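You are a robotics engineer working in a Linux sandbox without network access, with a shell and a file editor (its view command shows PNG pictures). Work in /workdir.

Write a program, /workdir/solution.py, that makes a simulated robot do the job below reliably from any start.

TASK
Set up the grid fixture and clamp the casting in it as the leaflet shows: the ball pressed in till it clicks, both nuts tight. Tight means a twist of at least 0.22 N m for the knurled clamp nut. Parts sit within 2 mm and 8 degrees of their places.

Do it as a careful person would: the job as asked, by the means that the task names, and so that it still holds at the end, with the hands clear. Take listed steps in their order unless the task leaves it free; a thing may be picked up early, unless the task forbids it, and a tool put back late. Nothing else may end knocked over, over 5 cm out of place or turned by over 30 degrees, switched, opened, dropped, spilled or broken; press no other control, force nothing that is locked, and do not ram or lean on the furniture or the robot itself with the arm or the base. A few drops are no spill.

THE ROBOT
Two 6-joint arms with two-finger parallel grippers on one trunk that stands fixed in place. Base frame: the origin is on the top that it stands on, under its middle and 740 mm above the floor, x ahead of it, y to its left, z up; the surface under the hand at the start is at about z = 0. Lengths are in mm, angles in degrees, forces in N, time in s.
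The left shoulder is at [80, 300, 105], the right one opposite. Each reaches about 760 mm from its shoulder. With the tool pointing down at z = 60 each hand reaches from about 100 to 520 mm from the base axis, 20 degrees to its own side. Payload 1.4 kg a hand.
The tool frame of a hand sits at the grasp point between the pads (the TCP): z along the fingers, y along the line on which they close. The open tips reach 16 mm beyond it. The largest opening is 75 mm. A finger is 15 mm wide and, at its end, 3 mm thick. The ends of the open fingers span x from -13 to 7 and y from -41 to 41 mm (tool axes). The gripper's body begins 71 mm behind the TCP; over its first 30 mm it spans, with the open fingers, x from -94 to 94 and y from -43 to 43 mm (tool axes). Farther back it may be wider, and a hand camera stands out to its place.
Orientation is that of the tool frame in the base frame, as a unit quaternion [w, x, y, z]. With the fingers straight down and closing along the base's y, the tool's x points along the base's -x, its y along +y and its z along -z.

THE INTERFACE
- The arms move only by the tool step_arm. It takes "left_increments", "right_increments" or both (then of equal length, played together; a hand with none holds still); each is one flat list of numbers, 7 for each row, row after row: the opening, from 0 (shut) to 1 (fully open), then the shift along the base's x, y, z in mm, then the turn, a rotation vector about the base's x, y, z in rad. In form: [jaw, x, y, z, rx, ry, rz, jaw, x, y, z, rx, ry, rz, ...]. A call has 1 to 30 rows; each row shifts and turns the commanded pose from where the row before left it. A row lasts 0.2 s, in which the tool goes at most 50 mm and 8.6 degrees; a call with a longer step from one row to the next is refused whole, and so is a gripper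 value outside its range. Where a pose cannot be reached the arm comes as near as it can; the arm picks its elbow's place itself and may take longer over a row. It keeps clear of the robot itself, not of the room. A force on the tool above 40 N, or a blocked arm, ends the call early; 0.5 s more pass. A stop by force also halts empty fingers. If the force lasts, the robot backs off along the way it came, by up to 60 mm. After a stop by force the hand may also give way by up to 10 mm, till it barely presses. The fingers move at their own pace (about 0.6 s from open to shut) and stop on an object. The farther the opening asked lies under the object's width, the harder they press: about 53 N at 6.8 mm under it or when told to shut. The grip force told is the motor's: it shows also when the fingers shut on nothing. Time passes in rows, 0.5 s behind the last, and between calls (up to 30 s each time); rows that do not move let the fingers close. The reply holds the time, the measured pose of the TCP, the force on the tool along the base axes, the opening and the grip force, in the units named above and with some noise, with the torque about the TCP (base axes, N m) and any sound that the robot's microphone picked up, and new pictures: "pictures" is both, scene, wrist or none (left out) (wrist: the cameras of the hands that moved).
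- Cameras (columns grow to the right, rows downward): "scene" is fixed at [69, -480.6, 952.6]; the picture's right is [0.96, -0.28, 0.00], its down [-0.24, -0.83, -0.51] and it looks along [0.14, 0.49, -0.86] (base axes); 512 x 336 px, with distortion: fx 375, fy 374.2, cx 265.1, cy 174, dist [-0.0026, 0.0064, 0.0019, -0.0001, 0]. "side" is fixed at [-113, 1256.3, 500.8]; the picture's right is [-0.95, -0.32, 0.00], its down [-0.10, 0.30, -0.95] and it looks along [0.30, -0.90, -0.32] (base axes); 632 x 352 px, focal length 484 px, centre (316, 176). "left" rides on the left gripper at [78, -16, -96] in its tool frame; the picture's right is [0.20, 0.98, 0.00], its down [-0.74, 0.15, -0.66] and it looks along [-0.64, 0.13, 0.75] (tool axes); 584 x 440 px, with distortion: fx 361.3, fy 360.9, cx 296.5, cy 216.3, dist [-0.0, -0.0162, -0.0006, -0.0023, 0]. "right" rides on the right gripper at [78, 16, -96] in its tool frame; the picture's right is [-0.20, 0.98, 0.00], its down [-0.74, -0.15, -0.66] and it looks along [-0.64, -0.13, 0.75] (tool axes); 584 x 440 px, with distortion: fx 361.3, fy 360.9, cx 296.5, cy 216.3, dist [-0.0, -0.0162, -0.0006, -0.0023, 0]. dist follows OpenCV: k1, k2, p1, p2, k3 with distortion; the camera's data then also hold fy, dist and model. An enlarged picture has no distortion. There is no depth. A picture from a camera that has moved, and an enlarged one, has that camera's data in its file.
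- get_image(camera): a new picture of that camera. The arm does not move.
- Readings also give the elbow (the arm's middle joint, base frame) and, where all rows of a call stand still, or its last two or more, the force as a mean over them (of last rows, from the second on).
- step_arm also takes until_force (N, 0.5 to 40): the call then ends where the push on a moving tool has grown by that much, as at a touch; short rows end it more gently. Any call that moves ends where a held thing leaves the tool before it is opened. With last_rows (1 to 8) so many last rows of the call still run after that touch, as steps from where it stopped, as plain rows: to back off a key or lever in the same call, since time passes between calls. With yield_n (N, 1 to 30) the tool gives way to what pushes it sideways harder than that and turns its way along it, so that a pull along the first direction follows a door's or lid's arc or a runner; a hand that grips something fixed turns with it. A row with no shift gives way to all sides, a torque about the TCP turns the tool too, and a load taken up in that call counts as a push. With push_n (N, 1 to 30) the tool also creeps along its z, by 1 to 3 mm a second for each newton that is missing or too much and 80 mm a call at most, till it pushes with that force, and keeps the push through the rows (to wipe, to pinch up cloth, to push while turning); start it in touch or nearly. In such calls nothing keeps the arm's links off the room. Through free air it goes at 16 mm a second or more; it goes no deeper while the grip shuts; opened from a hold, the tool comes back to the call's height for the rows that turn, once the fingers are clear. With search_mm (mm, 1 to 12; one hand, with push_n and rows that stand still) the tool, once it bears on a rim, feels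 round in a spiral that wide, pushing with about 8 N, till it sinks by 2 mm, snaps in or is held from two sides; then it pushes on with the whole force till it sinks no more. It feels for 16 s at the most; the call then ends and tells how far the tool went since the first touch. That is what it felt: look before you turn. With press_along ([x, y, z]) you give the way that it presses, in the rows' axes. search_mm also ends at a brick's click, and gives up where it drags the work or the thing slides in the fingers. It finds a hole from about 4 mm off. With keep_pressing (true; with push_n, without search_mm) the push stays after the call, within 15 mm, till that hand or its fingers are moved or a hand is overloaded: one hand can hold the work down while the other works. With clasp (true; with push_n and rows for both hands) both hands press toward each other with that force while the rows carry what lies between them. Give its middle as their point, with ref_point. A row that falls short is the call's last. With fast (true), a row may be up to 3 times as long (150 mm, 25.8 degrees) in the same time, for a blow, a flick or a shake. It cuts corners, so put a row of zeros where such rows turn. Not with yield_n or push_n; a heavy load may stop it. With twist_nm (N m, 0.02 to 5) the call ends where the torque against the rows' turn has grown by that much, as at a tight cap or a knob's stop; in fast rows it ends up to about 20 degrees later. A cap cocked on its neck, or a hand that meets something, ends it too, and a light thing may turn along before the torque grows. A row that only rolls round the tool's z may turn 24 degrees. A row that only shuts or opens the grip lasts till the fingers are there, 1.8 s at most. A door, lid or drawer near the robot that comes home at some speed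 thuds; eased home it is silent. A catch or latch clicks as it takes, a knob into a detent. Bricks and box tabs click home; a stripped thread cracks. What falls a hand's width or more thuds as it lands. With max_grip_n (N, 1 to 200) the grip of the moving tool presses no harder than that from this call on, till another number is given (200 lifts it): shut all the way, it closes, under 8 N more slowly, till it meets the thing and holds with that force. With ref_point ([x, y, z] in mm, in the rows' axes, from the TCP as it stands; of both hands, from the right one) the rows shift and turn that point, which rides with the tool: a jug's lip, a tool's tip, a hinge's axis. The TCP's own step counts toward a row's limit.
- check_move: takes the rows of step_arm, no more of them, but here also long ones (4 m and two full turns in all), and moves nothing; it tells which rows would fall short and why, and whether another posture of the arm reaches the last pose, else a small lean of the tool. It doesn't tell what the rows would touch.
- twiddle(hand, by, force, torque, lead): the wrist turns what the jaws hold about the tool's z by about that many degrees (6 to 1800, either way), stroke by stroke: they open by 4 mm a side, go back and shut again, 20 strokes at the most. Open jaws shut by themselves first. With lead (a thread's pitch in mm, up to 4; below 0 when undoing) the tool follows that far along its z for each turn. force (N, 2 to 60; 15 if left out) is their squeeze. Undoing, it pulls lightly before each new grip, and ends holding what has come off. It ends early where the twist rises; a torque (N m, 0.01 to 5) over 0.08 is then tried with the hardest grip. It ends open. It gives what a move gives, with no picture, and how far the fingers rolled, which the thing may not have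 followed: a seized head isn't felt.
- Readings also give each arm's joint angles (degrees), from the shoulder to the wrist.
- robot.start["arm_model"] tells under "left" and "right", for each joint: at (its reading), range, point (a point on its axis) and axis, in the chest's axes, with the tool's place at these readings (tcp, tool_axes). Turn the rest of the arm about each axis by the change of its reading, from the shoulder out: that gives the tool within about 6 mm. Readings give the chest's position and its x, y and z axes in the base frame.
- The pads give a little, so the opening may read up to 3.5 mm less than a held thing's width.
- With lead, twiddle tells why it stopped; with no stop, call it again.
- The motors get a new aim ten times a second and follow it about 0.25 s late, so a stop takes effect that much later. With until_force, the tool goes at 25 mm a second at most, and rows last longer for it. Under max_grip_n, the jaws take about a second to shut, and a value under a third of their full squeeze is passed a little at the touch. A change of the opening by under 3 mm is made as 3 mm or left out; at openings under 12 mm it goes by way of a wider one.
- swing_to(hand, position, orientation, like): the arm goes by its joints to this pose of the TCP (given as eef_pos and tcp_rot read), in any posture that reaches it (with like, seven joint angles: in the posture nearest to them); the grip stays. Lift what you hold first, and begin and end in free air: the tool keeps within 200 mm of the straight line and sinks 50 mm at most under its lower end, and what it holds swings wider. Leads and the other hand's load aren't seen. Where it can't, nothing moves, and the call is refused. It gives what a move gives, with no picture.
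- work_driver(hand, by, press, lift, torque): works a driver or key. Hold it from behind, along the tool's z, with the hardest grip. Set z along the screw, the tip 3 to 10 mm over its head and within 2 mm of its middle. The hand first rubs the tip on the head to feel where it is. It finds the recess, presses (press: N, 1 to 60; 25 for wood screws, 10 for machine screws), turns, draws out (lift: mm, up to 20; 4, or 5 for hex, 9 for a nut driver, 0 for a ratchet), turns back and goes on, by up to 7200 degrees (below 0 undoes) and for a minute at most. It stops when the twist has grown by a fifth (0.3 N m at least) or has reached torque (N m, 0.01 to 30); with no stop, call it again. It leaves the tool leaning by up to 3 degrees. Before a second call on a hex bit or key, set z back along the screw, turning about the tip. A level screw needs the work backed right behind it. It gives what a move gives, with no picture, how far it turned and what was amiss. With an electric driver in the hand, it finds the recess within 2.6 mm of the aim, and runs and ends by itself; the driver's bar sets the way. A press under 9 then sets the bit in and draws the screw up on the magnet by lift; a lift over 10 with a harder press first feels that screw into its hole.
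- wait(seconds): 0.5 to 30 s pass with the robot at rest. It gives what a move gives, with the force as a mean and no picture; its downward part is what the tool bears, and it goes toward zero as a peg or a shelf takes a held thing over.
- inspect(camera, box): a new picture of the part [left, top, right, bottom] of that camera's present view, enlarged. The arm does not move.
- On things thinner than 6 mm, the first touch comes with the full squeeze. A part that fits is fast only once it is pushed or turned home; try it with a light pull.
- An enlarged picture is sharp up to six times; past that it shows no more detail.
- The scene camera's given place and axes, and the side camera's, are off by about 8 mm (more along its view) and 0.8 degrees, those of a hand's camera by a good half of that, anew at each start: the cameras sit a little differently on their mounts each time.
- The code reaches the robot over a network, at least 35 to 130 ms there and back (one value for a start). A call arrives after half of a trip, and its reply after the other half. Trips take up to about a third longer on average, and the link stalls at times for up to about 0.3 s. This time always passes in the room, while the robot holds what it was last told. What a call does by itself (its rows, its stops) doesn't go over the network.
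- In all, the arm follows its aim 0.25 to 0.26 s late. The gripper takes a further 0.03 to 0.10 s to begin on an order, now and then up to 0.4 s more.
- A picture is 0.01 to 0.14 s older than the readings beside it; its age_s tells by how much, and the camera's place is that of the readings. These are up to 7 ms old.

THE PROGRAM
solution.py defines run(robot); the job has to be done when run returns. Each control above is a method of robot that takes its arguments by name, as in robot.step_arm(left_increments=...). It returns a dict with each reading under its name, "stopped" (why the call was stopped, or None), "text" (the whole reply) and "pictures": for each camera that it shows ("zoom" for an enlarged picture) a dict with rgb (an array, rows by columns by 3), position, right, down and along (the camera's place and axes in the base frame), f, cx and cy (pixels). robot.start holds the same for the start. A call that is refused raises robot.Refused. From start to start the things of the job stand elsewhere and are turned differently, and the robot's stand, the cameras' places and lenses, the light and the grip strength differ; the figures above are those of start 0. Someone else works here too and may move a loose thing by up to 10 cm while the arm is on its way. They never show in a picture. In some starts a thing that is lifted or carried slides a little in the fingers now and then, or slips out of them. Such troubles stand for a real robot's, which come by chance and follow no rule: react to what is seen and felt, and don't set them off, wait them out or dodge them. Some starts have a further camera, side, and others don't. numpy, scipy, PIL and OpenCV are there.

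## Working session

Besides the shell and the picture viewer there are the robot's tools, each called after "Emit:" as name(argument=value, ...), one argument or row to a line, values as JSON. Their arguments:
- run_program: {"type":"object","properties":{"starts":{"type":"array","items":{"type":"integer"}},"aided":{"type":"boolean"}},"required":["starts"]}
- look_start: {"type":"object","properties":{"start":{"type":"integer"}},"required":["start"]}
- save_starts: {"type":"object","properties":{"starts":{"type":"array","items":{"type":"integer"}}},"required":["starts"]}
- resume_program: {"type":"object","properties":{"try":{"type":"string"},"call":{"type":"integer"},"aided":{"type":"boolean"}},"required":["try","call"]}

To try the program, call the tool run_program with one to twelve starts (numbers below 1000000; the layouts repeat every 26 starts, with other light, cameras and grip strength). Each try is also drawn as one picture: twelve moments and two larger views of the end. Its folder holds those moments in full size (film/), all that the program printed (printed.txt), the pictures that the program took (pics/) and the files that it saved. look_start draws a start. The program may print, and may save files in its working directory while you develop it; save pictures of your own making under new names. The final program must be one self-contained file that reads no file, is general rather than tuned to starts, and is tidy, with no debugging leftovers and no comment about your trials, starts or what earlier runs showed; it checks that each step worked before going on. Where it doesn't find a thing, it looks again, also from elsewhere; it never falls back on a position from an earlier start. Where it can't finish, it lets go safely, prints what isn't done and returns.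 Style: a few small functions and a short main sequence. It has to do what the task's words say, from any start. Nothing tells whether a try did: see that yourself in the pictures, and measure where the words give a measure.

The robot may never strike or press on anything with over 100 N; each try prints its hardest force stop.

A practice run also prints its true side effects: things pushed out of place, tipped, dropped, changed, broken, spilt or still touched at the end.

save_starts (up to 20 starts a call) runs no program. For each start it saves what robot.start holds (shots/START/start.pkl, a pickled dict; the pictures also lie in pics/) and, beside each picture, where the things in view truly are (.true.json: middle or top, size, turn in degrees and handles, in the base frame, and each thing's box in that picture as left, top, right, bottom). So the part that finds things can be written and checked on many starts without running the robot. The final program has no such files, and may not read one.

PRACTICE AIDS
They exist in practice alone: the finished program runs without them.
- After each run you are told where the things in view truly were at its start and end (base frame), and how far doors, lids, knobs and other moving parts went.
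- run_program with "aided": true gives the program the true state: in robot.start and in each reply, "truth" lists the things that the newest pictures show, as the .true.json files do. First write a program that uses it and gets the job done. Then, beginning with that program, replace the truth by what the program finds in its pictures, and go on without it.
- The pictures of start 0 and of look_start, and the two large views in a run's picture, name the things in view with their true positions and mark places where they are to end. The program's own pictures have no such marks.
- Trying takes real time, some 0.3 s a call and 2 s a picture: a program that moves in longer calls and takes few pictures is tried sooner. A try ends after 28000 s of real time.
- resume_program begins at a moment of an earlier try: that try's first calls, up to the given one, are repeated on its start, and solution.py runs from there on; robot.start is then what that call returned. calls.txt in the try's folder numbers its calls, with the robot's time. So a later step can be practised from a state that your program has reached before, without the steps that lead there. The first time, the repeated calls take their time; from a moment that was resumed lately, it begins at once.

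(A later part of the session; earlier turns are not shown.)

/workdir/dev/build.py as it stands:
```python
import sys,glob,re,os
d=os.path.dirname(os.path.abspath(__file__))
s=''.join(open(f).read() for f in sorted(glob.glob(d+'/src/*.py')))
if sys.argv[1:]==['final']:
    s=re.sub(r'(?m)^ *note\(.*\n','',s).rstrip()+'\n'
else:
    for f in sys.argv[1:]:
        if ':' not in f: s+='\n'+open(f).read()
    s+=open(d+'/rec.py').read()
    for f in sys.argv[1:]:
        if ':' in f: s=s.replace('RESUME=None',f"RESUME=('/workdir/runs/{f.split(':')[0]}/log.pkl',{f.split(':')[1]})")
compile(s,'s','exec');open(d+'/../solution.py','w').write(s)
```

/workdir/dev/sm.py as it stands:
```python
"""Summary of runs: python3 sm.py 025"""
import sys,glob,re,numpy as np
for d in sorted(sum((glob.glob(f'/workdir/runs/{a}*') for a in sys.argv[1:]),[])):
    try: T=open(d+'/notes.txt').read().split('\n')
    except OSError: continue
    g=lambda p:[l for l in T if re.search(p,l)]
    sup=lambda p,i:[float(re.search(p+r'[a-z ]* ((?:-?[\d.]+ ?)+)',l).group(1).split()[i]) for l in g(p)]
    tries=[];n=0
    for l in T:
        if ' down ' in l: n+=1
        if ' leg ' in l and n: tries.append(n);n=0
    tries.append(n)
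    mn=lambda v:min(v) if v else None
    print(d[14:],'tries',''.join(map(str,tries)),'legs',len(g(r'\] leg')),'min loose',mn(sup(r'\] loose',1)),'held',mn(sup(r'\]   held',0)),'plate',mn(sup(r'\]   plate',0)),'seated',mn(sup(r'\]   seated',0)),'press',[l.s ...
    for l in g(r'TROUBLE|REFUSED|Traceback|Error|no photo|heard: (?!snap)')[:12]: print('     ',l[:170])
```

Emit:
resume_program(
  try="036_start52",
  call=388,
)

```text
start 52: the program ran to its end; ended at 935 s after 43 calls; force stops 0; side effects: none; picture: runs/038_start52/film.png
truly, at the start (base frame, mm): yellow rest pad middle [415.0, 449.0, 14.0], turned -64.0 degrees; yellow rest pad middle [190.0, 254.0, 14.0], turned -18.0 degrees; yellow rest pad middle [154.0, 162.0, 14.0], turned 31.0 degrees; blue locating pin middle [473.0, 181.0, 21.0], turned 113.0 degrees; blue locating pin middle [255.0, 358.0, 21.0], turned 153.0 degrees; red heel post middle [428.0, 298.0, 22.0], turned -160.0 degrees; red heel post middle [166.0, 434.0, 22.0], turned -19.0 degrees; bearing cover casting middle [490.0, -173.0, 13.0], turned 104.0 degrees; black strap clamp middle [194.0, -298.0, 6.0], turned -164.0 degrees; black strap clamp middle [189.0, -10.0, 6.0], turned 139.0 degrees; green tooling ball middle [514.0, 18.0, 9.0], turned 165.0 degrees; knurled clamp nut middle [359.0, -123.0, 10.0], turned 37.0 degrees; knurled clamp nut middle [482.0, -339.0, 10.0], turned -157.0 degrees; locator block middle [330.0, 360.0, 9.0], turned -90.0 degrees; fixture leaflet middle [662.0, 151.0, 133.0], turned -89.0 degrees
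truly, at the end (base frame, mm): yellow rest pad middle [320.0, 65.0, 22.0], turned -123.0 degrees; yellow rest pad middle [350.0, 5.0, 22.0], turned 24.0 degrees; yellow rest pad middle [350.0, 125.0, 22.0], turned 1.0 degrees; blue locating pin middle [380.0, 35.0, 29.0], turned 95.0 degrees; blue locating pin middle [380.0, 95.0, 29.0], turned 124.0 degrees; red heel post middle [350.0, -55.0, 30.0], turned 111.0 degrees; red heel post middle [350.0, 185.0, 30.0], turned -8.0 degrees; bearing cover casting middle [349.0, 65.0, 49.0], turned -90.0 degrees; black strap clamp middle [194.0, -298.0, 6.0], turned -164.0 degrees; black strap clamp middle [189.0, -10.0, 6.0], turned 139.0 degrees; knurled clamp nut middle [359.0, -123.0, 10.0], turned 37.0 degrees; knurled clamp nut middle [482.0, -339.0, 10.0], turned -157.0 degrees; locator block middle [330.0, 360.0, 9.0], turned -90.0 degrees; fixture leaflet middle [662.0, 151.0, 133.0], turned -89.0 degrees
done
calls 43 real 57 cpu 4
```

```bash
cd /workdir/dev; python3 build.py; rm -rf src_v10; cp -r src src_v10
```

```text
(no output)
```

Emit:
run_program(
  starts=[70,71,78,79,80,81,82,83,84,85,86,87],
)

```text
start 70: the program ran to its end; ended at 2974 s after 1388 calls; force stops 0; side effects: none; picture: runs/039_start70/film.png
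truly, at the start (base frame, mm): yellow rest pad middle [136.0, 22.0, 14.0], turned -16.0 degrees; yellow rest pad middle [221.0, 26.0, 14.0], turned 131.0 degrees; yellow rest pad middle [530.0, -28.0, 14.0], turned -118.0 degrees; blue locating pin middle [437.0, 229.0, 21.0], turned -59.0 degrees; blue locating pin middle [203.0, 360.0, 21.0], turned -138.0 degrees; red heel post middle [494.0, 236.0, 22.0], turned 141.0 degrees; red heel post middle [526.0, 147.0, 22.0], turned -162.0 degrees; bearing cover casting middle [462.0, -375.0, 13.0], turned -165.0 degrees; black strap clamp middle [252.0, -498.0, 6.0], turned 155.0 degrees; black strap clamp middle [510.0, -247.0, 6.0], turned -170.0 degrees; green tooling ball middle [140.0, -110.0, 9.0], turned -112.0 degrees; knurled clamp nut middle [161.0, -481.0, 10.0], turned 165.0 degrees; knurled clamp nut middle [186.0, -177.0, 10.0], turned 117.0 degrees; locator block middle [330.0, 160.0, 9.0], turned -90.0 degrees; fixture leaflet middle [670.0, -126.0, 133.0], turned -87.0 degrees
truly, at the end (base frame, mm): yellow rest pad middle [350.0, -195.0, 22.0], turned -168.0 degrees; yellow rest pad middle [320.0, -135.0, 22.0], turned 100.0 degrees; yellow rest pad middle [350.0, -75.0, 22.0], turned -51.0 degrees; red heel post middle [350.0, -15.0, 30.0], turned 111.0 degrees; red heel post middle [350.0, -255.0, 30.0], turned -153.0 degrees; bearing cover casting middle [351.0, -135.0, 49.0], turned -91.0 degrees; black strap clamp middle [350.0, -42.0, 49.0], turned -90.0 degrees; black strap clamp middle [349.0, -228.0, 49.0], turned 90.0 degrees; green tooling ball middle [290.0, -225.0, 32.0], turned -25.0 degrees; knurled clamp nut middle [350.0, -225.0, 65.0], turned -158.0 degrees; knurled clamp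 nut middle [350.0, -45.0, 65.0], turned 111.0 degrees; planet gear middle [365.0, 802.0, 12.0], turned -90.0 degrees
The fixture is set up and the casting is clamped.
calls 1388 real 2905 cpu 313

start 71: the program ran to its end; ended at 1757 s after 765 calls; force stops 0; side effects: none; picture: runs/039_start71/film.png
truly, at the start (base frame, mm): yellow rest pad middle [473.0, -81.0, 14.0], turned 44.0 degrees; yellow rest pad middle [186.0, -162.0, 14.0], turned 48.0 degrees; yellow rest pad middle [236.0, -19.0, 14.0], turned -150.0 degrees; blue locating pin middle [141.0, -147.0, 21.0], turned -19.0 degrees; blue locating pin middle [96.0, 82.0, 21.0], turned -96.0 degrees; red heel post middle [279.0, -84.0, 22.0], turned -95.0 degrees; red heel post middle [427.0, 66.0, 22.0], turned 32.0 degrees; bearing cover casting middle [455.0, -422.0, 13.0], turned 41.0 degrees; black strap clamp middle [186.0, -341.0, 6.0], turned -104.0 degrees; black strap clamp middle [427.0, -554.0, 6.0], turned 152.0 degrees; green tooling ball middle [153.0, -227.0, 9.0], turned 161.0 degrees; knurled clamp nut middle [238.0, -620.0, 10.0], turned 95.0 degrees; knurled clamp nut middle [269.0, -680.0, 10.0], turned -20.0 degrees; locator block middle [330.0, 60.0, 9.0], turned -90.0 degrees; fixture leaflet middle [672.0, -199.0, 133.0], turned -87.0 degrees; planet gear middle [365.0, 702.0, 12.0], turned -90.0 degrees
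truly, at the end (base frame, mm): yellow rest pad middle [350.0, -175.0, 22.0], turned -156.0 degrees; yellow rest pad middle [320.0, -235.0, 22.0], turned 79.0 degrees; yellow rest pad middle [350.0, -295.0, 22.0], turned 34.0 degrees; blue locating pin middle [380.0, -265.0, 29.0], turned -57.0 degrees; blue locating pin middle [380.0, -205.0, 29.0], turned -97.0 degrees; red heel post middle [350.0, -115.0, 30.0], turned -128.0 degrees; red heel post middle [350.0, -355.0, 30.0], turned 42.0 degrees; bearing cover casting middle [350.0, -235.0, 49.0], turned -91.0 degrees; black strap clamp middle [349.0, -329.0, 49.0], turned 90.0 degrees; black strap clamp middle [350.0, -142.0, 49.0], turned -90.0 degrees; green tooling ball middle [290.0, -325.0, 32.0], turned -156.0 degrees; knurled clamp nut middle [350.0, -325.0, 65.0], turned 105.0 degrees; knurled clamp nut middle [350.0, -145.0, 65.0], turned 38.0 degrees; planet gear middle [365.0, 702.0, 12.0], turned -90.0 degrees; washer board middle [275.0, 767.0, 8.0], turned -90.0 degrees; planet gear middle [365.0, 777.0, 12.0], turned -90.0 degrees
The fixture is set up and the casting is clamped.
calls 765 real 2162 cpu 193

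start 78: the program ran to its end; ended at 1984 s after 851 calls; force stops 0; side effects: none; picture: runs/039_start78/film.png
truly, at the start (base frame, mm): yellow rest pad middle [415.0, 449.0, 14.0], turned -64.0 degrees; yellow rest pad middle [190.0, 254.0, 14.0], turned -18.0 degrees; yellow rest pad middle [154.0, 162.0, 14.0], turned 31.0 degrees; blue locating pin middle [473.0, 181.0, 21.0], turned 113.0 degrees; blue locating pin middle [255.0, 358.0, 21.0], turned 153.0 degrees; red heel post middle [428.0, 298.0, 22.0], turned -160.0 degrees; red heel post middle [166.0, 434.0, 22.0], turned -19.0 degrees; bearing cover casting middle [490.0, -173.0, 13.0], turned 104.0 degrees; black strap clamp middle [194.0, -298.0, 6.0], turned -164.0 degrees; black strap clamp middle [189.0, -10.0, 6.0], turned 139.0 degrees; green tooling ball middle [514.0, 18.0, 9.0], turned 165.0 degrees; knurled clamp nut middle [359.0, -123.0, 10.0], turned 37.0 degrees; knurled clamp nut middle [482.0, -339.0, 10.0], turned -157.0 degrees; locator block middle [330.0, 360.0, 9.0], turned -90.0 degrees; fixture leaflet middle [662.0, 151.0, 133.0], turned -89.0 degrees
truly, at the end (base frame, mm): yellow rest pad middle [320.0, 65.0, 22.0], turned -122.0 degrees; yellow rest pad middle [350.0, 5.0, 22.0], turned 24.0 degrees; yellow rest pad middle [350.0, 125.0, 22.0], turned 1.0 degrees; blue locating pin middle [380.0, 35.0, 29.0], turned 95.0 degrees; blue locating pin middle [380.0, 95.0, 29.0], turned 124.0 degrees; red heel post middle [350.0, -55.0, 30.0], turned 111.0 degrees; red heel post middle [350.0, 185.0, 30.0], turned -8.0 degrees; bearing cover casting middle [350.0, 65.0, 49.0], turned -91.0 degrees; black strap clamp middle [350.0, 159.0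, 49.0], turned -90.0 degrees; black strap clamp middle [350.0, -29.0, 49.0], turned 90.0 degrees; green tooling ball middle [290.0, -25.0, 32.0], turned 175.0 degrees; knurled clamp nut middle [350.0, 155.0, 65.0], turned 49.0 degrees; knurled clamp nut middle [350.0, -25.0, 65.0], turned -140.0 degrees; locator block middle [330.0, 360.0, 9.0], turned -90.0 degrees
The fixture is set up and the casting is clamped.
calls 851 real 2322 cpu 218

start 79: the program ran to its end; ended at 1957 s after 850 calls; force stops 0; side effects: none; picture: runs/039_start79/film.png
truly, at the start (base frame, mm): yellow rest pad middle [471.0, 132.0, 14.0], turned -147.0 degrees; yellow rest pad middle [447.0, 271.0, 11.0], turned -112.0 degrees; yellow rest pad middle [232.0, 205.0, 14.0], turned 47.0 degrees; blue locating pin middle [328.0, 427.0, 21.0], turned -89.0 degrees; blue locating pin middle [215.0, 325.0, 21.0], turned 108.0 degrees; red heel post middle [236.0, 137.0, 22.0], turned -90.0 degrees; red heel post middle [422.0, 225.0, 22.0], turned 171.0 degrees; bearing cover casting middle [419.0, -295.0, 13.0], turned 133.0 degrees; black strap clamp middle [146.0, -206.0, 6.0], turned -61.0 degrees; black strap clamp middle [184.0, 53.0, 6.0], turned 42.0 degrees; green tooling ball middle [331.0, 143.0, 9.0], turned -156.0 degrees; knurled clamp nut middle [162.0, -281.0, 10.0], turned -103.0 degrees; knurled clamp nut middle [336.0, -461.0, 10.0], turned -135.0 degrees; locator block middle [330.0, 260.0, 9.0], turned -90.0 degrees; fixture leaflet middle [604.0, 80.0, 133.0], turned -91.0 degrees
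truly, at the end (base frame, mm): yellow rest pad middle [350.0, 25.0, 22.0], turned -116.0 degrees; yellow rest pad middle [350.0, -95.0, 22.0], turned -102.0 degrees; yellow rest pad middle [320.0, -35.0, 22.0], turned 8.0 degrees; blue locating pin middle [380.0, -5.0, 29.0], turned -163.0 degrees; blue locating pin middle [380.0, -65.0, 29.0], turned 9.0 degrees; red heel post middle [350.0, 85.0, 30.0], turned 11.0 degrees; red heel post middle [350.0, -155.0, 30.0], turned 98.0 degrees; bearing cover casting middle [350.0, -36.0, 49.0], turned -90.0 degrees; black strap clamp middle [350.0, 58.0, 49.0], turned -89.0 degrees; black strap clamp middle [349.0, -129.0, 49.0], turned 90.0 degrees; green tooling ball middle [290.0, -125.0, 32.0], turned -32.0 degrees; knurled clamp nut middle [350.0, 55.0, 65.0], turned 60.0 degrees; knurled clamp nut middle [350.0, -125.0, 65.0], turned -111.0 degrees; locator block middle [330.0, 260.0, 9.0], turned -90.0 degrees
The fixture is set up and the casting is clamped.
calls 850 real 2311 cpu 220

start 80: the program ran to its end; ended at 1826 s after 782 calls; force stops 0; side effects: none; picture: runs/039_start80/film.png
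truly, at the start (base frame, mm): yellow rest pad middle [447.0, 238.0, 14.0], turned -125.0 degrees; yellow rest pad middle [221.0, -8.0, 14.0], turned 1.0 degrees; yellow rest pad middle [464.0, 90.0, 14.0], turned 46.0 degrees; blue locating pin middle [509.0, -129.0, 21.0], turned -5.0 degrees; blue locating pin middle [354.0, 326.0, 21.0], turned -152.0 degrees; red heel post middle [466.0, 3.0, 22.0], turned -124.0 degrees; red heel post middle [173.0, 236.0, 22.0], turned -24.0 degrees; bearing cover casting middle [153.0, -198.0, 13.0], turned 91.0 degrees; black strap clamp middle [145.0, -421.0, 6.0], turned 176.0 degrees; black strap clamp middle [497.0, -252.0, 6.0], turned -98.0 degrees; green tooling ball middle [519.0, -25.0, 9.0], turned -127.0 degrees; knurled clamp nut middle [527.0, -470.0, 10.0], turned -111.0 degrees; knurled clamp nut middle [277.0, -368.0, 10.0], turned -65.0 degrees; locator block middle [330.0, 160.0, 9.0], turned -90.0 degrees; fixture leaflet middle [663.0, -63.0, 133.0], turned -91.0 degrees
truly, at the end (base frame, mm): yellow rest pad middle [350.0, -75.0, 22.0], turned 154.0 degrees; yellow rest pad middle [320.0, -135.0, 22.0], turned -29.0 degrees; yellow rest pad middle [350.0, -195.0, 22.0], turned 6.0 degrees; blue locating pin middle [380.0, -165.0, 29.0], turned -6.0 degrees; blue locating pin middle [380.0, -105.0, 29.0], turned 146.0 degrees; red heel post middle [350.0, -255.0, 30.0], turned -104.0 degrees; red heel post middle [350.0, -15.0, 30.0], turned 17.0 degrees; bearing cover casting middle [350.0, -135.0, 49.0], turned -91.0 degrees; black strap clamp middle [350.0, -42.0, 49.0], turned -89.0 degrees; black strap clamp middle [349.0, -229.0, 49.0], turned 90.0 degrees; green tooling ball middle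 [290.0, -225.0, 32.0], turned -148.0 degrees; knurled clamp nut middle [350.0, -45.0, 65.0], turned -86.0 degrees; knurled clamp nut middle [350.0, -225.0, 65.0], turned -71.0 degrees; planet gear middle [365.0, 802.0, 12.0], turned -90.0 degrees; washer board middle [275.0, 867.0, 8.0], turned -90.0 degrees
The fixture is set up and the casting is clamped.
calls 782 real 2139 cpu 182

start 81: the program ran to its end; ended at 1908 s after 811 calls; force stops 0; side effects: none; picture: runs/039_start81/film.png
truly, at the start (base frame, mm): yellow rest pad middle [472.0, 233.0, 14.0], turned -140.0 degrees; yellow rest pad middle [185.0, 307.0, 14.0], turned 146.0 degrees; yellow rest pad middle [485.0, 170.0, 14.0], turned 110.0 degrees; blue locating pin middle [377.0, -221.0, 21.0], turned 149.0 degrees; blue locating pin middle [161.0, 109.0, 21.0], turned 82.0 degrees; red heel post middle [116.0, -28.0, 22.0], turned -171.0 degrees; red heel post middle [234.0, -12.0, 22.0], turned 41.0 degrees; bearing cover casting middle [339.0, -402.0, 13.0], turned -174.0 degrees; black strap clamp middle [302.0, -245.0, 6.0], turned 56.0 degrees; black strap clamp middle [119.0, -116.0, 6.0], turned 101.0 degrees; green tooling ball middle [428.0, 137.0, 9.0], turned 51.0 degrees; knurled clamp nut middle [517.0, -98.0, 10.0], turned 88.0 degrees; knurled clamp nut middle [230.0, -369.0, 10.0], turned -79.0 degrees; locator block middle [330.0, 260.0, 9.0], turned -90.0 degrees; fixture leaflet middle [669.0, -50.0, 133.0], turned -86.0 degrees
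truly, at the end (base frame, mm): yellow rest pad middle [320.0, -35.0, 22.0], turned 178.0 degrees; yellow rest pad middle [350.0, 25.0, 22.0], turned 34.0 degrees; yellow rest pad middle [350.0, -95.0, 22.0], turned 36.0 degrees; blue locating pin middle [380.0, -5.0, 29.0], turned -152.0 degrees; blue locating pin middle [380.0, -65.0, 29.0], turned 50.0 degrees; red heel post middle [350.0, -155.0, 30.0], turned 58.0 degrees; red heel post middle [350.0, 85.0, 30.0], turned -161.0 degrees; bearing cover casting middle [350.0, -35.0, 49.0], turned -90.0 degrees; black strap clamp middle [350.0, -128.0, 49.0], turned 90.0 degrees; black strap clamp middle [350.0, 59.0, 49.0], turned -89.0 degrees; green tooling ball middle [290.0, -125.0, 32.0], turned 131.0 degrees; knurled clamp nut middle [350.0, 55.0, 65.0], turned 78.0 degrees; knurled clamp nut middle [350.0, -125.0, 65.0], turned -42.0 degrees; locator block middle [330.0, 260.0, 9.0], turned -90.0 degrees
The fixture is set up and the casting is clamped.
calls 811 real 2208 cpu 188

start 82: the program ran to its end; ended at 1691 s after 723 calls; force stops 0; side effects: none; picture: runs/039_start82/film.png
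truly, at the start (base frame, mm): yellow rest pad middle [240.0, -219.0, 14.0], turned 71.0 degrees; yellow rest pad middle [509.0, -11.0, 14.0], turned 167.0 degrees; yellow rest pad middle [503.0, -191.0, 14.0], turned 158.0 degrees; blue locating pin middle [118.0, -120.0, 21.0], turned -120.0 degrees; blue locating pin middle [460.0, 5.0, 21.0], turned 173.0 degrees; red heel post middle [211.0, 32.0, 22.0], turned -167.0 degrees; red heel post middle [226.0, -57.0, 22.0], turned 9.0 degrees; bearing cover casting middle [397.0, -483.0, 13.0], turned 154.0 degrees; black strap clamp middle [156.0, -417.0, 6.0], turned -61.0 degrees; black strap clamp middle [187.0, -607.0, 6.0], turned -73.0 degrees; green tooling ball middle [226.0, -361.0, 9.0], turned 91.0 degrees; knurled clamp nut middle [256.0, -486.0, 10.0], turned -108.0 degrees; knurled clamp nut middle [365.0, -693.0, 10.0], turned 144.0 degrees; locator block middle [330.0, 60.0, 9.0], turned -90.0 degrees; fixture leaflet middle [676.0, -228.0, 133.0], turned -90.0 degrees; planet gear middle [365.0, 702.0, 12.0], turned -90.0 degrees
truly, at the end (base frame, mm): yellow rest pad middle [350.0, -295.0, 22.0], turned 141.0 degrees; yellow rest pad middle [320.0, -235.0, 22.0], turned 158.0 degrees; blue locating pin middle [380.0, -265.0, 29.0], turned 170.0 degrees; blue locating pin middle [380.0, -205.0, 29.0], turned 131.0 degrees; red heel post middle [350.0, -355.0, 30.0], turned 70.0 degrees; red heel post middle [350.0, -115.0, 30.0], turned 30.0 degrees; bearing cover casting middle [350.0, -235.0, 49.0], turned -90.0 degrees; black strap clamp middle [351.0, -141.0, 49.0], turned -90.0 degrees; black strap clamp middle [350.0, -329.0, 49.0], turned 90.0 degrees; green tooling ball middle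 [290.0, -325.0, 32.0], turned -99.0 degrees; knurled clamp nut middle [350.0, -325.0, 65.0], turned -152.0 degrees; knurled clamp nut middle [350.0, -145.0, 65.0], turned -156.0 degrees; planet gear middle [365.0, 702.0, 12.0], turned -90.0 degrees; washer board middle [275.0, 767.0, 8.0], turned -90.0 degrees; planet gear middle [365.0, 777.0, 12.0], turned -90.0 degrees
The fixture is set up and the casting is clamped.
calls 723 real 1936 cpu 160

start 83: the program ran to its end; ended at 1984 s after 832 calls; force stops 0; side effects: none; picture: runs/039_start83/film.png
truly, at the start (base frame, mm): yellow rest pad middle [463.0, 328.0, 14.0], turned -111.0 degrees; yellow rest pad middle [260.0, 368.0, 14.0], turned -136.0 degrees; yellow rest pad middle [231.0, 169.0, 14.0], turned -97.0 degrees; blue locating pin middle [290.0, 153.0, 21.0], turned 146.0 degrees; blue locating pin middle [209.0, 86.0, 21.0], turned -6.0 degrees; red heel post middle [441.0, 182.0, 22.0], turned -159.0 degrees; red heel post middle [298.0, 423.0, 22.0], turned 173.0 degrees; bearing cover casting middle [453.0, -356.0, 13.0], turned -67.0 degrees; black strap clamp middle [244.0, -339.0, 6.0], turned 38.0 degrees; black strap clamp middle [136.0, -33.0, 6.0], turned -51.0 degrees; green tooling ball middle [507.0, 26.0, 9.0], turned 65.0 degrees; knurled clamp nut middle [99.0, -129.0, 10.0], turned 128.0 degrees; knurled clamp nut middle [179.0, -421.0, 10.0], turned 36.0 degrees; locator block middle [349.0, 284.0, 9.0], turned -95.0 degrees; fixture leaflet middle [656.0, -37.0, 133.0], turned -93.0 degrees
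truly, at the end (base frame, mm): yellow rest pad middle [350.0, 25.0, 22.0], turned 178.0 degrees; yellow rest pad middle [350.0, -95.0, 22.0], turned 156.0 degrees; yellow rest pad middle [320.0, -35.0, 22.0], turned -108.0 degrees; blue locating pin middle [380.0, -65.0, 29.0], turned 123.0 degrees; blue locating pin middle [380.0, -5.0, 29.0], turned -35.0 degrees; red heel post middle [350.0, -155.0, 30.0], turned 126.0 degrees; red heel post middle [350.0, 85.0, 30.0], turned -148.0 degrees; bearing cover casting middle [350.0, -35.0, 49.0], turned -91.0 degrees; black strap clamp middle [349.0, -129.0, 49.0], turned 90.0 degrees; black strap clamp middle [350.0, 58.0, 49.0], turned -89.0 degrees; green tooling ball middle [290.0, -125.0, 32.0], turned 177.0 degrees; knurled clamp nut middle [350.0, -125.0, 65.0], turned 59.0 degrees; knurled clamp nut middle [350.0, 55.0, 65.0], turned 139.0 degrees; locator block middle [349.0, 284.0, 9.0], turned -95.0 degrees
The fixture is set up and the casting is clamped.
calls 832 real 2285 cpu 211

start 84: the program ran to its end; ended at 1918 s after 808 calls; force stops 0; side effects: none; picture: runs/039_start84/film.png
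truly, at the start (base frame, mm): yellow rest pad middle [115.0, 25.0, 14.0], turned 105.0 degrees; yellow rest pad middle [210.0, 81.0, 14.0], turned 104.0 degrees; yellow rest pad middle [205.0, -70.0, 14.0], turned 7.0 degrees; blue locating pin middle [146.0, 80.0, 21.0], turned 37.0 degrees; blue locating pin middle [426.0, 121.0, 21.0], turned 119.0 degrees; red heel post middle [462.0, -11.0, 22.0], turned -168.0 degrees; red heel post middle [221.0, 238.0, 22.0], turned -98.0 degrees; bearing cover casting middle [197.0, -370.0, 13.0], turned -105.0 degrees; black strap clamp middle [106.0, -495.0, 6.0], turned -175.0 degrees; black strap clamp middle [209.0, -203.0, 6.0], turned -43.0 degrees; green tooling ball middle [330.0, 48.0, 9.0], turned 96.0 degrees; knurled clamp nut middle [404.0, -348.0, 10.0], turned 114.0 degrees; knurled clamp nut middle [387.0, -565.0, 10.0], turned 5.0 degrees; locator block middle [330.0, 160.0, 9.0], turned -90.0 degrees; fixture leaflet middle [622.0, -118.0, 133.0], turned -85.0 degrees
truly, at the end (base frame, mm): yellow rest pad middle [350.0, -75.0, 22.0], turned -16.0 degrees; yellow rest pad middle [320.0, -135.0, 22.0], turned -24.0 degrees; blue locating pin middle [380.0, -165.0, 29.0], turned -25.0 degrees; blue locating pin middle [380.0, -105.0, 29.0], turned 98.0 degrees; red heel post middle [350.0, -255.0, 30.0], turned 79.0 degrees; red heel post middle [350.0, -15.0, 30.0], turned -18.0 degrees; bearing cover casting middle [350.0, -136.0, 49.0], turned -90.0 degrees; black strap clamp middle [350.0, -229.0, 49.0], turned 90.0 degrees; black strap clamp middle [350.0, -42.0, 49.0], turned -90.0 degrees; green tooling ball middle [290.0, -225.0, 32.0], turned 100.0 degrees; knurled clamp nut middle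 [350.0, -225.0, 65.0], turned 97.0 degrees; knurled clamp nut middle [350.0, -45.0, 65.0], turned 42.0 degrees; planet gear middle [365.0, 802.0, 12.0], turned -90.0 degrees; washer board middle [275.0, 867.0, 8.0], turned -90.0 degrees
The fixture is set up and the casting is clamped.
calls 808 real 2234 cpu 191

start 85: the program ran to its end; ended at 1937 s after 821 calls; force stops 0; side effects: none; picture: runs/039_start85/film.png
truly, at the start (base frame, mm): yellow rest pad middle [469.0, 143.0, 14.0], turned 71.0 degrees; yellow rest pad middle [409.0, 134.0, 14.0], turned 24.0 degrees; yellow rest pad middle [319.0, 118.0, 14.0], turned -35.0 degrees; blue locating pin middle [495.0, -87.0, 21.0], turned 31.0 degrees; blue locating pin middle [141.0, 263.0, 21.0], turned 179.0 degrees; red heel post middle [300.0, 469.0, 22.0], turned -80.0 degrees; red heel post middle [236.0, 208.0, 22.0], turned 109.0 degrees; bearing cover casting middle [413.0, -330.0, 13.0], turned -46.0 degrees; black strap clamp middle [427.0, -213.0, 6.0], turned -164.0 degrees; black strap clamp middle [277.0, -392.0, 6.0], turned 148.0 degrees; green tooling ball middle [173.0, 71.0, 9.0], turned 159.0 degrees; knurled clamp nut middle [158.0, -285.0, 10.0], turned -110.0 degrees; knurled clamp nut middle [206.0, -130.0, 10.0], turned -50.0 degrees; locator block middle [330.0, 260.0, 9.0], turned -90.0 degrees; fixture leaflet middle [626.0, -63.0, 133.0], turned -88.0 degrees
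truly, at the end (base frame, mm): yellow rest pad middle [320.0, -35.0, 22.0], turned 30.0 degrees; yellow rest pad middle [350.0, 25.0, 22.0], turned 34.0 degrees; yellow rest pad middle [350.0, -95.0, 22.0], turned -35.0 degrees; blue locating pin middle [380.0, -5.0, 29.0], turned 1.0 degrees; blue locating pin middle [380.0, -65.0, 29.0], turned -13.0 degrees; red heel post middle [350.0, 85.0, 30.0], turned -60.0 degrees; red heel post middle [350.0, -155.0, 30.0], turned 129.0 degrees; bearing cover casting middle [351.0, -36.0, 49.0], turned -90.0 degrees; black strap clamp middle [349.0, -128.0, 49.0], turned 90.0 degrees; black strap clamp middle [350.0, 59.0, 49.0], turned -90.0 degrees; green tooling ball middle [290.0, -125.0, 32.0], turned -23.0 degrees; knurled clamp nut middle [350.0, 55.0, 65.0], turned 61.0 degrees; knurled clamp nut middle [350.0, -125.0, 65.0], turned -80.0 degrees; locator block middle [330.0, 260.0, 9.0], turned -90.0 degrees
The fixture is set up and the casting is clamped.
calls 821 real 2355 cpu 228

start 86: the program ran to its end; ended at 1928 s after 834 calls; force stops 0; side effects: none; picture: runs/039_start86/film.png
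truly, at the start (base frame, mm): yellow rest pad middle [398.0, 94.0, 14.0], turned -166.0 degrees; yellow rest pad middle [264.0, 100.0, 14.0], turned 110.0 degrees; yellow rest pad middle [248.0, -133.0, 14.0], turned 88.0 degrees; blue locating pin middle [41.0, -98.0, 21.0], turned -10.0 degrees; blue locating pin middle [383.0, 177.0, 21.0], turned 78.0 degrees; red heel post middle [227.0, 250.0, 22.0], turned -120.0 degrees; red heel post middle [302.0, 123.0, 22.0], turned -133.0 degrees; bearing cover casting middle [509.0, -496.0, 13.0], turned 164.0 degrees; black strap clamp middle [602.0, -342.0, 6.0], turned 87.0 degrees; black strap clamp middle [398.0, -346.0, 6.0], turned -1.0 degrees; green tooling ball middle [520.0, -37.0, 9.0], turned -68.0 degrees; knurled clamp nut middle [300.0, -285.0, 10.0], turned 61.0 degrees; knurled clamp nut middle [568.0, -112.0, 10.0], turned -40.0 degrees; locator block middle [191.0, 64.0, 9.0], turned -45.0 degrees; fixture leaflet middle [694.0, -7.0, 133.0], turned -49.0 degrees
truly, at the end (base frame, mm): yellow rest pad middle [456.0, -173.0, 22.0], turned 99.0 degrees; yellow rest pad middle [371.0, -88.0, 22.0], turned 16.0 degrees; yellow rest pad middle [392.0, -152.0, 22.0], turned 73.0 degrees; blue locating pin middle [456.0, -131.0, 29.0], turned -154.0 degrees; blue locating pin middle [413.0, -88.0, 29.0], turned 75.0 degrees; red heel post middle [329.0, -46.0, 30.0], turned -175.0 degrees; red heel post middle [499.0, -216.0, 30.0], turned 122.0 degrees; bearing cover casting middle [413.0, -131.0, 49.0], turned -45.0 degrees; black strap clamp middle [480.0, -198.0, 49.0], turned 135.0 degrees; black strap clamp middle [348.0, -65.0, 49.0], turned -45.0 degrees; green tooling ball middle [435.0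, -237.0, 32.0], turned -144.0 degrees; knurled clamp nut middle [350.0, -67.0, 65.0], turned 47.0 degrees; knurled clamp nut middle [477.0, -194.0, 65.0], turned -78.0 degrees
The fixture is set up and the casting is clamped.
calls 834 real 2294 cpu 185

start 87: the program ran to its end; ended at 1928 s after 807 calls; force stops 0; side effects: none; picture: runs/039_start87/film.png
truly, at the start (base frame, mm): yellow rest pad middle [150.0, 188.0, 14.0], turned -152.0 degrees; yellow rest pad middle [247.0, 261.0, 14.0], turned -22.0 degrees; yellow rest pad middle [534.0, 288.0, 14.0], turned -131.0 degrees; blue locating pin middle [93.0, 138.0, 21.0], turned 50.0 degrees; blue locating pin middle [411.0, 252.0, 21.0], turned 127.0 degrees; red heel post middle [523.0, 138.0, 22.0], turned 69.0 degrees; red heel post middle [232.0, -30.0, 22.0], turned 30.0 degrees; bearing cover casting middle [388.0, -197.0, 13.0], turned 72.0 degrees; black strap clamp middle [434.0, -333.0, 6.0], turned -171.0 degrees; black strap clamp middle [173.0, 51.0, 6.0], turned 99.0 degrees; green tooling ball middle [456.0, 49.0, 9.0], turned 16.0 degrees; knurled clamp nut middle [125.0, -65.0, 10.0], turned 91.0 degrees; knurled clamp nut middle [519.0, -176.0, 10.0], turned -41.0 degrees; locator block middle [330.0, 360.0, 9.0], turned -90.0 degrees; fixture leaflet middle [669.0, -2.0, 133.0], turned -93.0 degrees
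truly, at the end (base frame, mm): yellow rest pad middle [320.0, 65.0, 22.0], turned 125.0 degrees; yellow rest pad middle [350.0, 5.0, 22.0], turned 179.0 degrees; blue locating pin middle [380.0, 95.0, 29.0], turned 69.0 degrees; blue locating pin middle [380.0, 35.0, 29.0], turned 95.0 degrees; red heel post middle [350.0, -55.0, 30.0], turned -7.0 degrees; red heel post middle [350.0, 185.0, 30.0], turned 35.0 degrees; bearing cover casting middle [350.0, 64.0, 49.0], turned -90.0 degrees; black strap clamp middle [351.0, 158.0, 49.0], turned -90.0 degrees; black strap clamp middle [350.0, -29.0, 49.0], turned 90.0 degrees; green tooling ball middle [290.0, -25.0, 32.0], turned 145.0 degrees; knurled clamp nut middle [350.0, 155.0, 65.0], turned 109.0 degrees; knurled clamp nut middle [350.0, -25.0, 65.0], turned -104.0 degrees; locator block middle [330.0, 360.0, 9.0], turned -90.0 degrees
The fixture is set up and the casting is clamped.
calls 807 real 2300 cpu 218
```

```bash
cd /workdir/dev; python3 sm.py 039; grep -E "\] leg|TROUBLE" /workdir/runs/039_start70/notes.txt | cut -c1-170
```

```text
039_start70 tries 11111111221111 legs 17 min loose 0.64 held 0.52 plate 0.85 seated 0.17 press ['17.5'] stock 13
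      [178 320] TROUBLE the right arm: the fingers missed the rest pad
      [257 532] TROUBLE the left arm: something is in its way
      [471 0] TROUBLE the casting did not sit in its place
      [578 0] TROUBLE no loose casting is to be seen
      [688 0] TROUBLE no loose casting is to be seen
      [801 0] TROUBLE no loose casting is to be seen
      [895 0] TROUBLE no loose casting is to be seen
      [993 0] TROUBLE no loose casting is to be seen
039_start71 tries 1111111111211 legs 15 min loose 0.0 held 0.67 plate 0.85 seated 0.69 press ['15.0'] stock 13
      [141 0] TROUBLE the rest pad is no longer where it was
039_start78 tries 5111111111111 legs 15 min loose 0.68 held 0.65 plate 0.97 seated 0.72 press ['15.0'] stock 13
039_start79 tries 1111112112111 legs 16 min loose 0.66 held 0.48 plate 0.97 seated 0.65 press ['15.0'] stock 12
039_start80 tries 1211111111111 legs 14 min loose 0.58 held 0.55 plate 0.63 seated 0.59 press ['15.0'] stock 13
039_start81 tries 1111132111111 legs 14 min loose 0.63 held 0.57 plate 0.9 seated 0.61 press ['17.5'] stock 13
039_start82 tries 1111111111111 legs 14 min loose 0.0 held 0.56 plate 0.83 seated 0.62 press ['15.0'] stock 13
      [416 0] TROUBLE the clamp nut is no longer where it was
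039_start83 tries 1211111111111 legs 15 min loose 0.63 held 0.49 plate 0.88 seated 0.57 press ['17.5'] stock 12
039_start84 tries 1151116111111 legs 15 min loose 0.63 held 0.58 plate 0.96 seated 0.72 press ['15.0'] stock 13
039_start85 tries 1111111111111 legs 16 min loose 0.56 held 0.49 plate 0.99 seated 0.68 press ['15.0'] stock 13
039_start86 tries 1111111111111 legs 15 min loose 0.12 held 0.57 plate 0.71 seated 0.57 press ['15.0'] stock 12
      [369 0] TROUBLE the casting is no longer where it was
039_start87 tries 1112111111111 legs 17 min loose 0.14 held 0.6 plate 0.96 seated 0.64 press ['17.5'] stock 13
      [139 0] TROUBLE the rest pad is no longer where it was
      [296 616] TROUBLE the left arm: stopped in row 4 (left hand): the held thing left the tool; the commanded pose is now the measured one
[169 0] leg rest pad 18.0 right from [133.57  20.53  20.75] 1 tilt 5 to [ 314.8  -141.51   22.  ] 1 tilt 5 span 22
[178 320] TROUBLE the right arm: the fingers missed the rest pad
[184 0] leg rest pad 19.0 right from [219.    21.7   21.15] 1 tilt 0 to [ 314.8  -141.51   22.  ] 1 tilt 0 span 22
[205 0] leg rest pad 22.0 right from [527.7  -38.18  20.99] 1 tilt 25 to [346.27 -82.26  22.  ] 1 tilt 25 span 22
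[232 0] leg rest pad 46.0 left from [165.69 -17.69  10.89] 0 tilt 46 to [ 343.32 -202.23   22.  ] 1 tilt 45 span 22
[257 532] TROUBLE the left arm: something is in its way
[259 0] leg rest pad 68.0 left from [167.21 -16.31  11.35] 0 tilt 47 to [ 343.32 -202.23   22.  ] 1 tilt 45 span 22
[282 0] leg locating pin 20.0 left from [441.12 220.03  21.11] 1 tilt 25 to [ 375.52 -112.99   22.  ] 1 tilt 25 span 18
[305 0] leg locating pin 23.0 left from [210.14 358.62  20.93] 1 tilt 35 to [ 374.05 -172.97   22.  ] 1 tilt 35 span 18
[329 0] leg heel post 20.0 left from [498.46 226.31  20.82] 1 tilt 10 to [347.74 -22.28  22.  ] 1 tilt 10 span 18
[351 0] leg heel post 28.0 right from [529.11 134.99  20.83] 1 tilt 45 to [ 341.85 -262.21   22.  ] 1 tilt 45 span 18
[377 0] leg tooling ball 56.0 right from [ 136.01 -109.35    8.78] 0 tilt 1 to [197.78 -18.6    9.  ] 0 tilt 0 span 18
[393 910] leg tooling ball 29.0 right from [192.72 -23.43   9.  ] 0 tilt 45 to [ 282.6  -230.75   22.  ] 1 tilt 45 span 18
[431 1000] leg casting 20.0 right from [ 451.2  -384.54   15.98] 1 tilt 15 to [ 344.79 -142.25   36.  ] 1 tilt 15 span 44
[471 0] TROUBLE the casting did not sit in its place
[578 0] TROUBLE no loose casting is to be seen
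[688 0] TROUBLE no loose casting is to be seen
[801 0] TROUBLE no loose casting is to be seen
[895 0] TROUBLE no loose casting is to be seen
[993 0] TROUBLE no loose casting is to be seen
[997 0] leg casting 26.0 right from [ 338.46 -139.94   58.92] 1 tilt 21 to [ 344.79 -142.25   36.  ] 1 tilt 10 span 44
[1023 0] leg strap clamp 22.0 right from [ 245.04 -507.06    6.63] 1 tilt 5 to [347.   -52.27  43.  ] 1 tilt 5 span 24
[1045 0] leg strap clamp 23.0 right from [ 508.66 -258.9     6.1 ] 1 tilt 10 to [ 342.59 -232.22   43.  ] 1 tilt 10 span 24
[1069 0] leg clamp nut 17.0 right from [ 147.37 -485.25   12.59] 1 tilt 0 to [ 342.59 -232.22   62.  ] 1 tilt 0 span 32
[1220 0] leg clamp nut 18.0 right from [ 177.56 -181.04   13.16] 1 tilt 5 to [347.   -52.27  62.  ] 1 tilt 5 span 32
```

```bash
cd /workdir/dev; grep -v check_move /workdir/runs/039_start70/notes.txt | awk -F'[][ ]' '($2>=169 && $2<=184) || ($2>=232 && $2<=282) || ($2>=431 && $2<=480)|| ($2>=990 && $2<=1023)' | cut -c1-190
```

```text
[169 0] leg rest pad 18.0 right from [133.57  20.53  20.75] 1 tilt 5 to [ 314.8  -141.51   22.  ] 1 tilt 5 span 22
[175 0] loose rest pad 0.92 0.86 [ 0.7  -1.71  2.03  0.    0.01 -0.  ]
[177 318]   at grip 40 [-1.15  1.45  1.62  0.34 -0.19 -0.06] [0.1 0.4 0.6]
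[178 320] TROUBLE the right arm: the fingers missed the rest pad
[184 0] leg rest pad 19.0 right from [219.    21.7   21.15] 1 tilt 0 to [ 314.8  -141.51   22.  ] 1 tilt 0 span 22
[232 0] leg rest pad 46.0 left from [165.69 -17.69  10.89] 0 tilt 46 to [ 343.32 -202.23   22.  ] 1 tilt 45 span 22
[237 0] loose rest pad 0 0.84 [ 1.44  1.32  0.59 -0.84 -0.76 -0.82]
[239 480]   at grip 40 [-0.55 -0.31  0.89 -0.18  0.1  -0.14] [ 1.   1.  -0.1]
[245 0]   held 0.96 205 [-0.76  0.7   2.32 -0.66  5.61 -0.45]
[246 0]   plate 1.0 823 [-0.11  1.07 -0.32  0.07  0.03  0.15]
[254 0]   held 0.78 170 [ 0.74 -0.43 -2.03  0.27 -2.76  0.23]
[257 532] TROUBLE the left arm: something is in its way
[259 0] leg rest pad 68.0 left from [167.21 -16.31  11.35] 0 tilt 47 to [ 343.32 -202.23   22.  ] 1 tilt 45 span 22
[264 0] loose rest pad 0 0.87 [-0.39 -2.84 -0.09  0.1   0.11  0.53]
[266 549]   at grip 40 [ 0.86 -0.24  2.43 -0.16 -0.3  -0.05] [0.1 0.9 0.9]
[272 0]   held 0.9 199 [-0.77  0.71  2.12 -0.07  5.92 -0.09]
[273 0]   plate 1.0 821 [-0.01  0.82  0.39  0.03 -0.09  0.05]
[276 578]   over [ 1.07  1.24 -3.61  0.38  0.09  0.05]
[277 584]   down [-2.48 -0.37 10.87 -0.12  0.62 -0.1 ] [ 0.8 -2.7  2.4]
[278 588]   home [ 1.69 -0.38  0.16 -0.47 -0.06 -0.01] [-1.7  6.7 -2.8]
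[281 0]   plate 1.0 901 [ 0.11  0.19  0.24  0.03  0.05 -0.03]
[282 0]   seated rest pad 0.98 229 [ 0.65  0.16 -3.74  0.28 -1.26 -0.  ] [0.98 0.98 0.97 0.43]
[282 0] leg locating pin 20.0 left from [441.12 220.03  21.11] 1 tilt 25 to [ 375.52 -112.99   22.  ] 1 tilt 25 span 18
[431 1000] leg casting 20.0 right from [ 451.2  -384.54   15.98] 1 tilt 15 to [ 344.79 -142.25   36.  ] 1 tilt 15 span 44
[438 0] loose casting 0.63 0.64 [ 0.33 -2.39  0.    0.08 -0.02 -0.03]
[439 1019]   at grip 62 [ 1.22  0.64  0.35 -0.25 -0.26 -0.04] [ 0.9 -0.4 -0.2]
[447 0]   held 0.6 371 [ 0.15 -0.42 -0.21 -0.47  0.07 -0.84]
[448 0]   plate 0.98 189 [ 0.71 -0.25  1.54  0.13 -0.15 -0.07]
[451 1057]   over [ 0.62 -0.68 -1.07  0.12 -0.02  0.06]
[452 1062]   down [-1.28  0.16  8.73 -0.01  0.08 -0.37] [-1.  -0.6 -3.5]
[453 1066]   home [-2.05  0.36  4.73  0.07 -0.37 -0.03] [ 0.  -0.9 -2.1]
[454 1072]   down [-2.81 -0.19  5.1  -0.12  0.33 -0.49] [ 0.7 -0.7 -4.3]
[455 1076]   home [-3.2   1.42  4.44  0.19 -0.24  0.  ] [-0.5  0.4 -0.2]
[458 0]   plate 0.85 298 [ 0.09  0.34  0.78  0.05 -0.05 -0.01]
[459 0]   seated casting 0.36 175 [ 0.06 -1.4   1.68  0.6  -0.35 -2.16] [0.36 0.36 0.39 0.14]
[464 0]   plate 0.98 415 [ 0.14  0.17  0.26  0.15  0.05 -0.13]
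[465 0]   seated casting 0.18 106 [-1.28  0.08  0.47  0.38  0.4  -1.49] [0.18 0.18 0.21 0.06]
[470 0]   plate 0.98 435 [-0.27  0.38 -0.34  0.04  0.03  0.02]
[471 0]   seated casting 0.17 96 [-1.18 -1.27 -0.19  0.35 -0.06 -1.54] [0.17 0.17 0.15 0.08]
[471 0] TROUBLE the casting did not sit in its place
[993 0] sweep 8 [ 560.06 -663.69    0.  ] -1
[993 0] sweep 3 [ 58.14 404.95   0.  ] None
[993 0] TROUBLE no loose casting is to be seen
[997 0] leg casting 26.0 right from [ 338.46 -139.94   58.92] 1 tilt 21 to [ 344.79 -142.25   36.  ] 1 tilt 10 span 44
[1002 0] loose casting 0 0.65 [ 0.96 -1.47 -0.67  0.59  1.55 -0.11]
[1003 1998]   at grip 62 [-1.51 -0.41 -0.31 -0.17  0.07  0.18] [-1.5 -0.5 -1.1]
[1011 0]   held 0.52 334 [ 2.14 -0.32 -1.63 -0.16  0.44 -0.34]
[1012 0]   plate 1.0 192 [ 0.69 -0.11  1.49  0.06 -0.14  0.  ]
[1015 2033]   over [-1.29 -0.29 -1.31 -0.13  0.09  0.23]
[1016 2039]   down [ 1.3   0.25 10.22  0.25 -0.25 -0.1 ] [-0.1 -0.7 -1.7]
[1017 2043]   home [ 1.   -0.22  8.04  0.48 -0.7  -0.06] [-0.6  0.7 -0.9]
[1018 2048]   down [-1.25 -1.01  6.23  0.08  0.72 -0.04] [ 1.6  0.3 -3.1]
[1019 2052]   home [ 0.08 -0.65  0.78  0.14 -0.01 -0.13] [ 0.9 -0.4 -5.2]
[1022 0]   plate 1.0 416 [ 0.13  0.2   0.74 -0.06 -0.02  0.07]
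[1023 0]   seated casting 0.87 440 [-0.08  1.32 -1.49 -0.72  0.19 -0.28] [0.87 0.87 0.87 0.12]
[1023 0] leg strap clamp 22.0 right from [ 245.04 -507.06    6.63] 1 tilt 5 to [347.   -52.27  43.  ] 1 tilt 5 span 24
```

```bash
cd /workdir/dev; cat pv.py; python3 pv.py 039_start70 459 465 471 1002 1023 282
```

```text
"""pv.py RUN n1 n2 ...: shows the pictures of these calls (or the nearest later ones)"""
from lib import *
L=load(sys.argv[1]);ims=[]
for n in map(int,sys.argv[2:]):
    while not L[n][2].get('pictures'): n+=1
    for c,p in dec(L[n][2])['pictures'].items():
        im=gam(p['rgb']).copy();cv2.putText(im,f'{n} {c}',(5,25),0,.8,(255,0,0),2);ims.append(im)
mont(ims,3)
```

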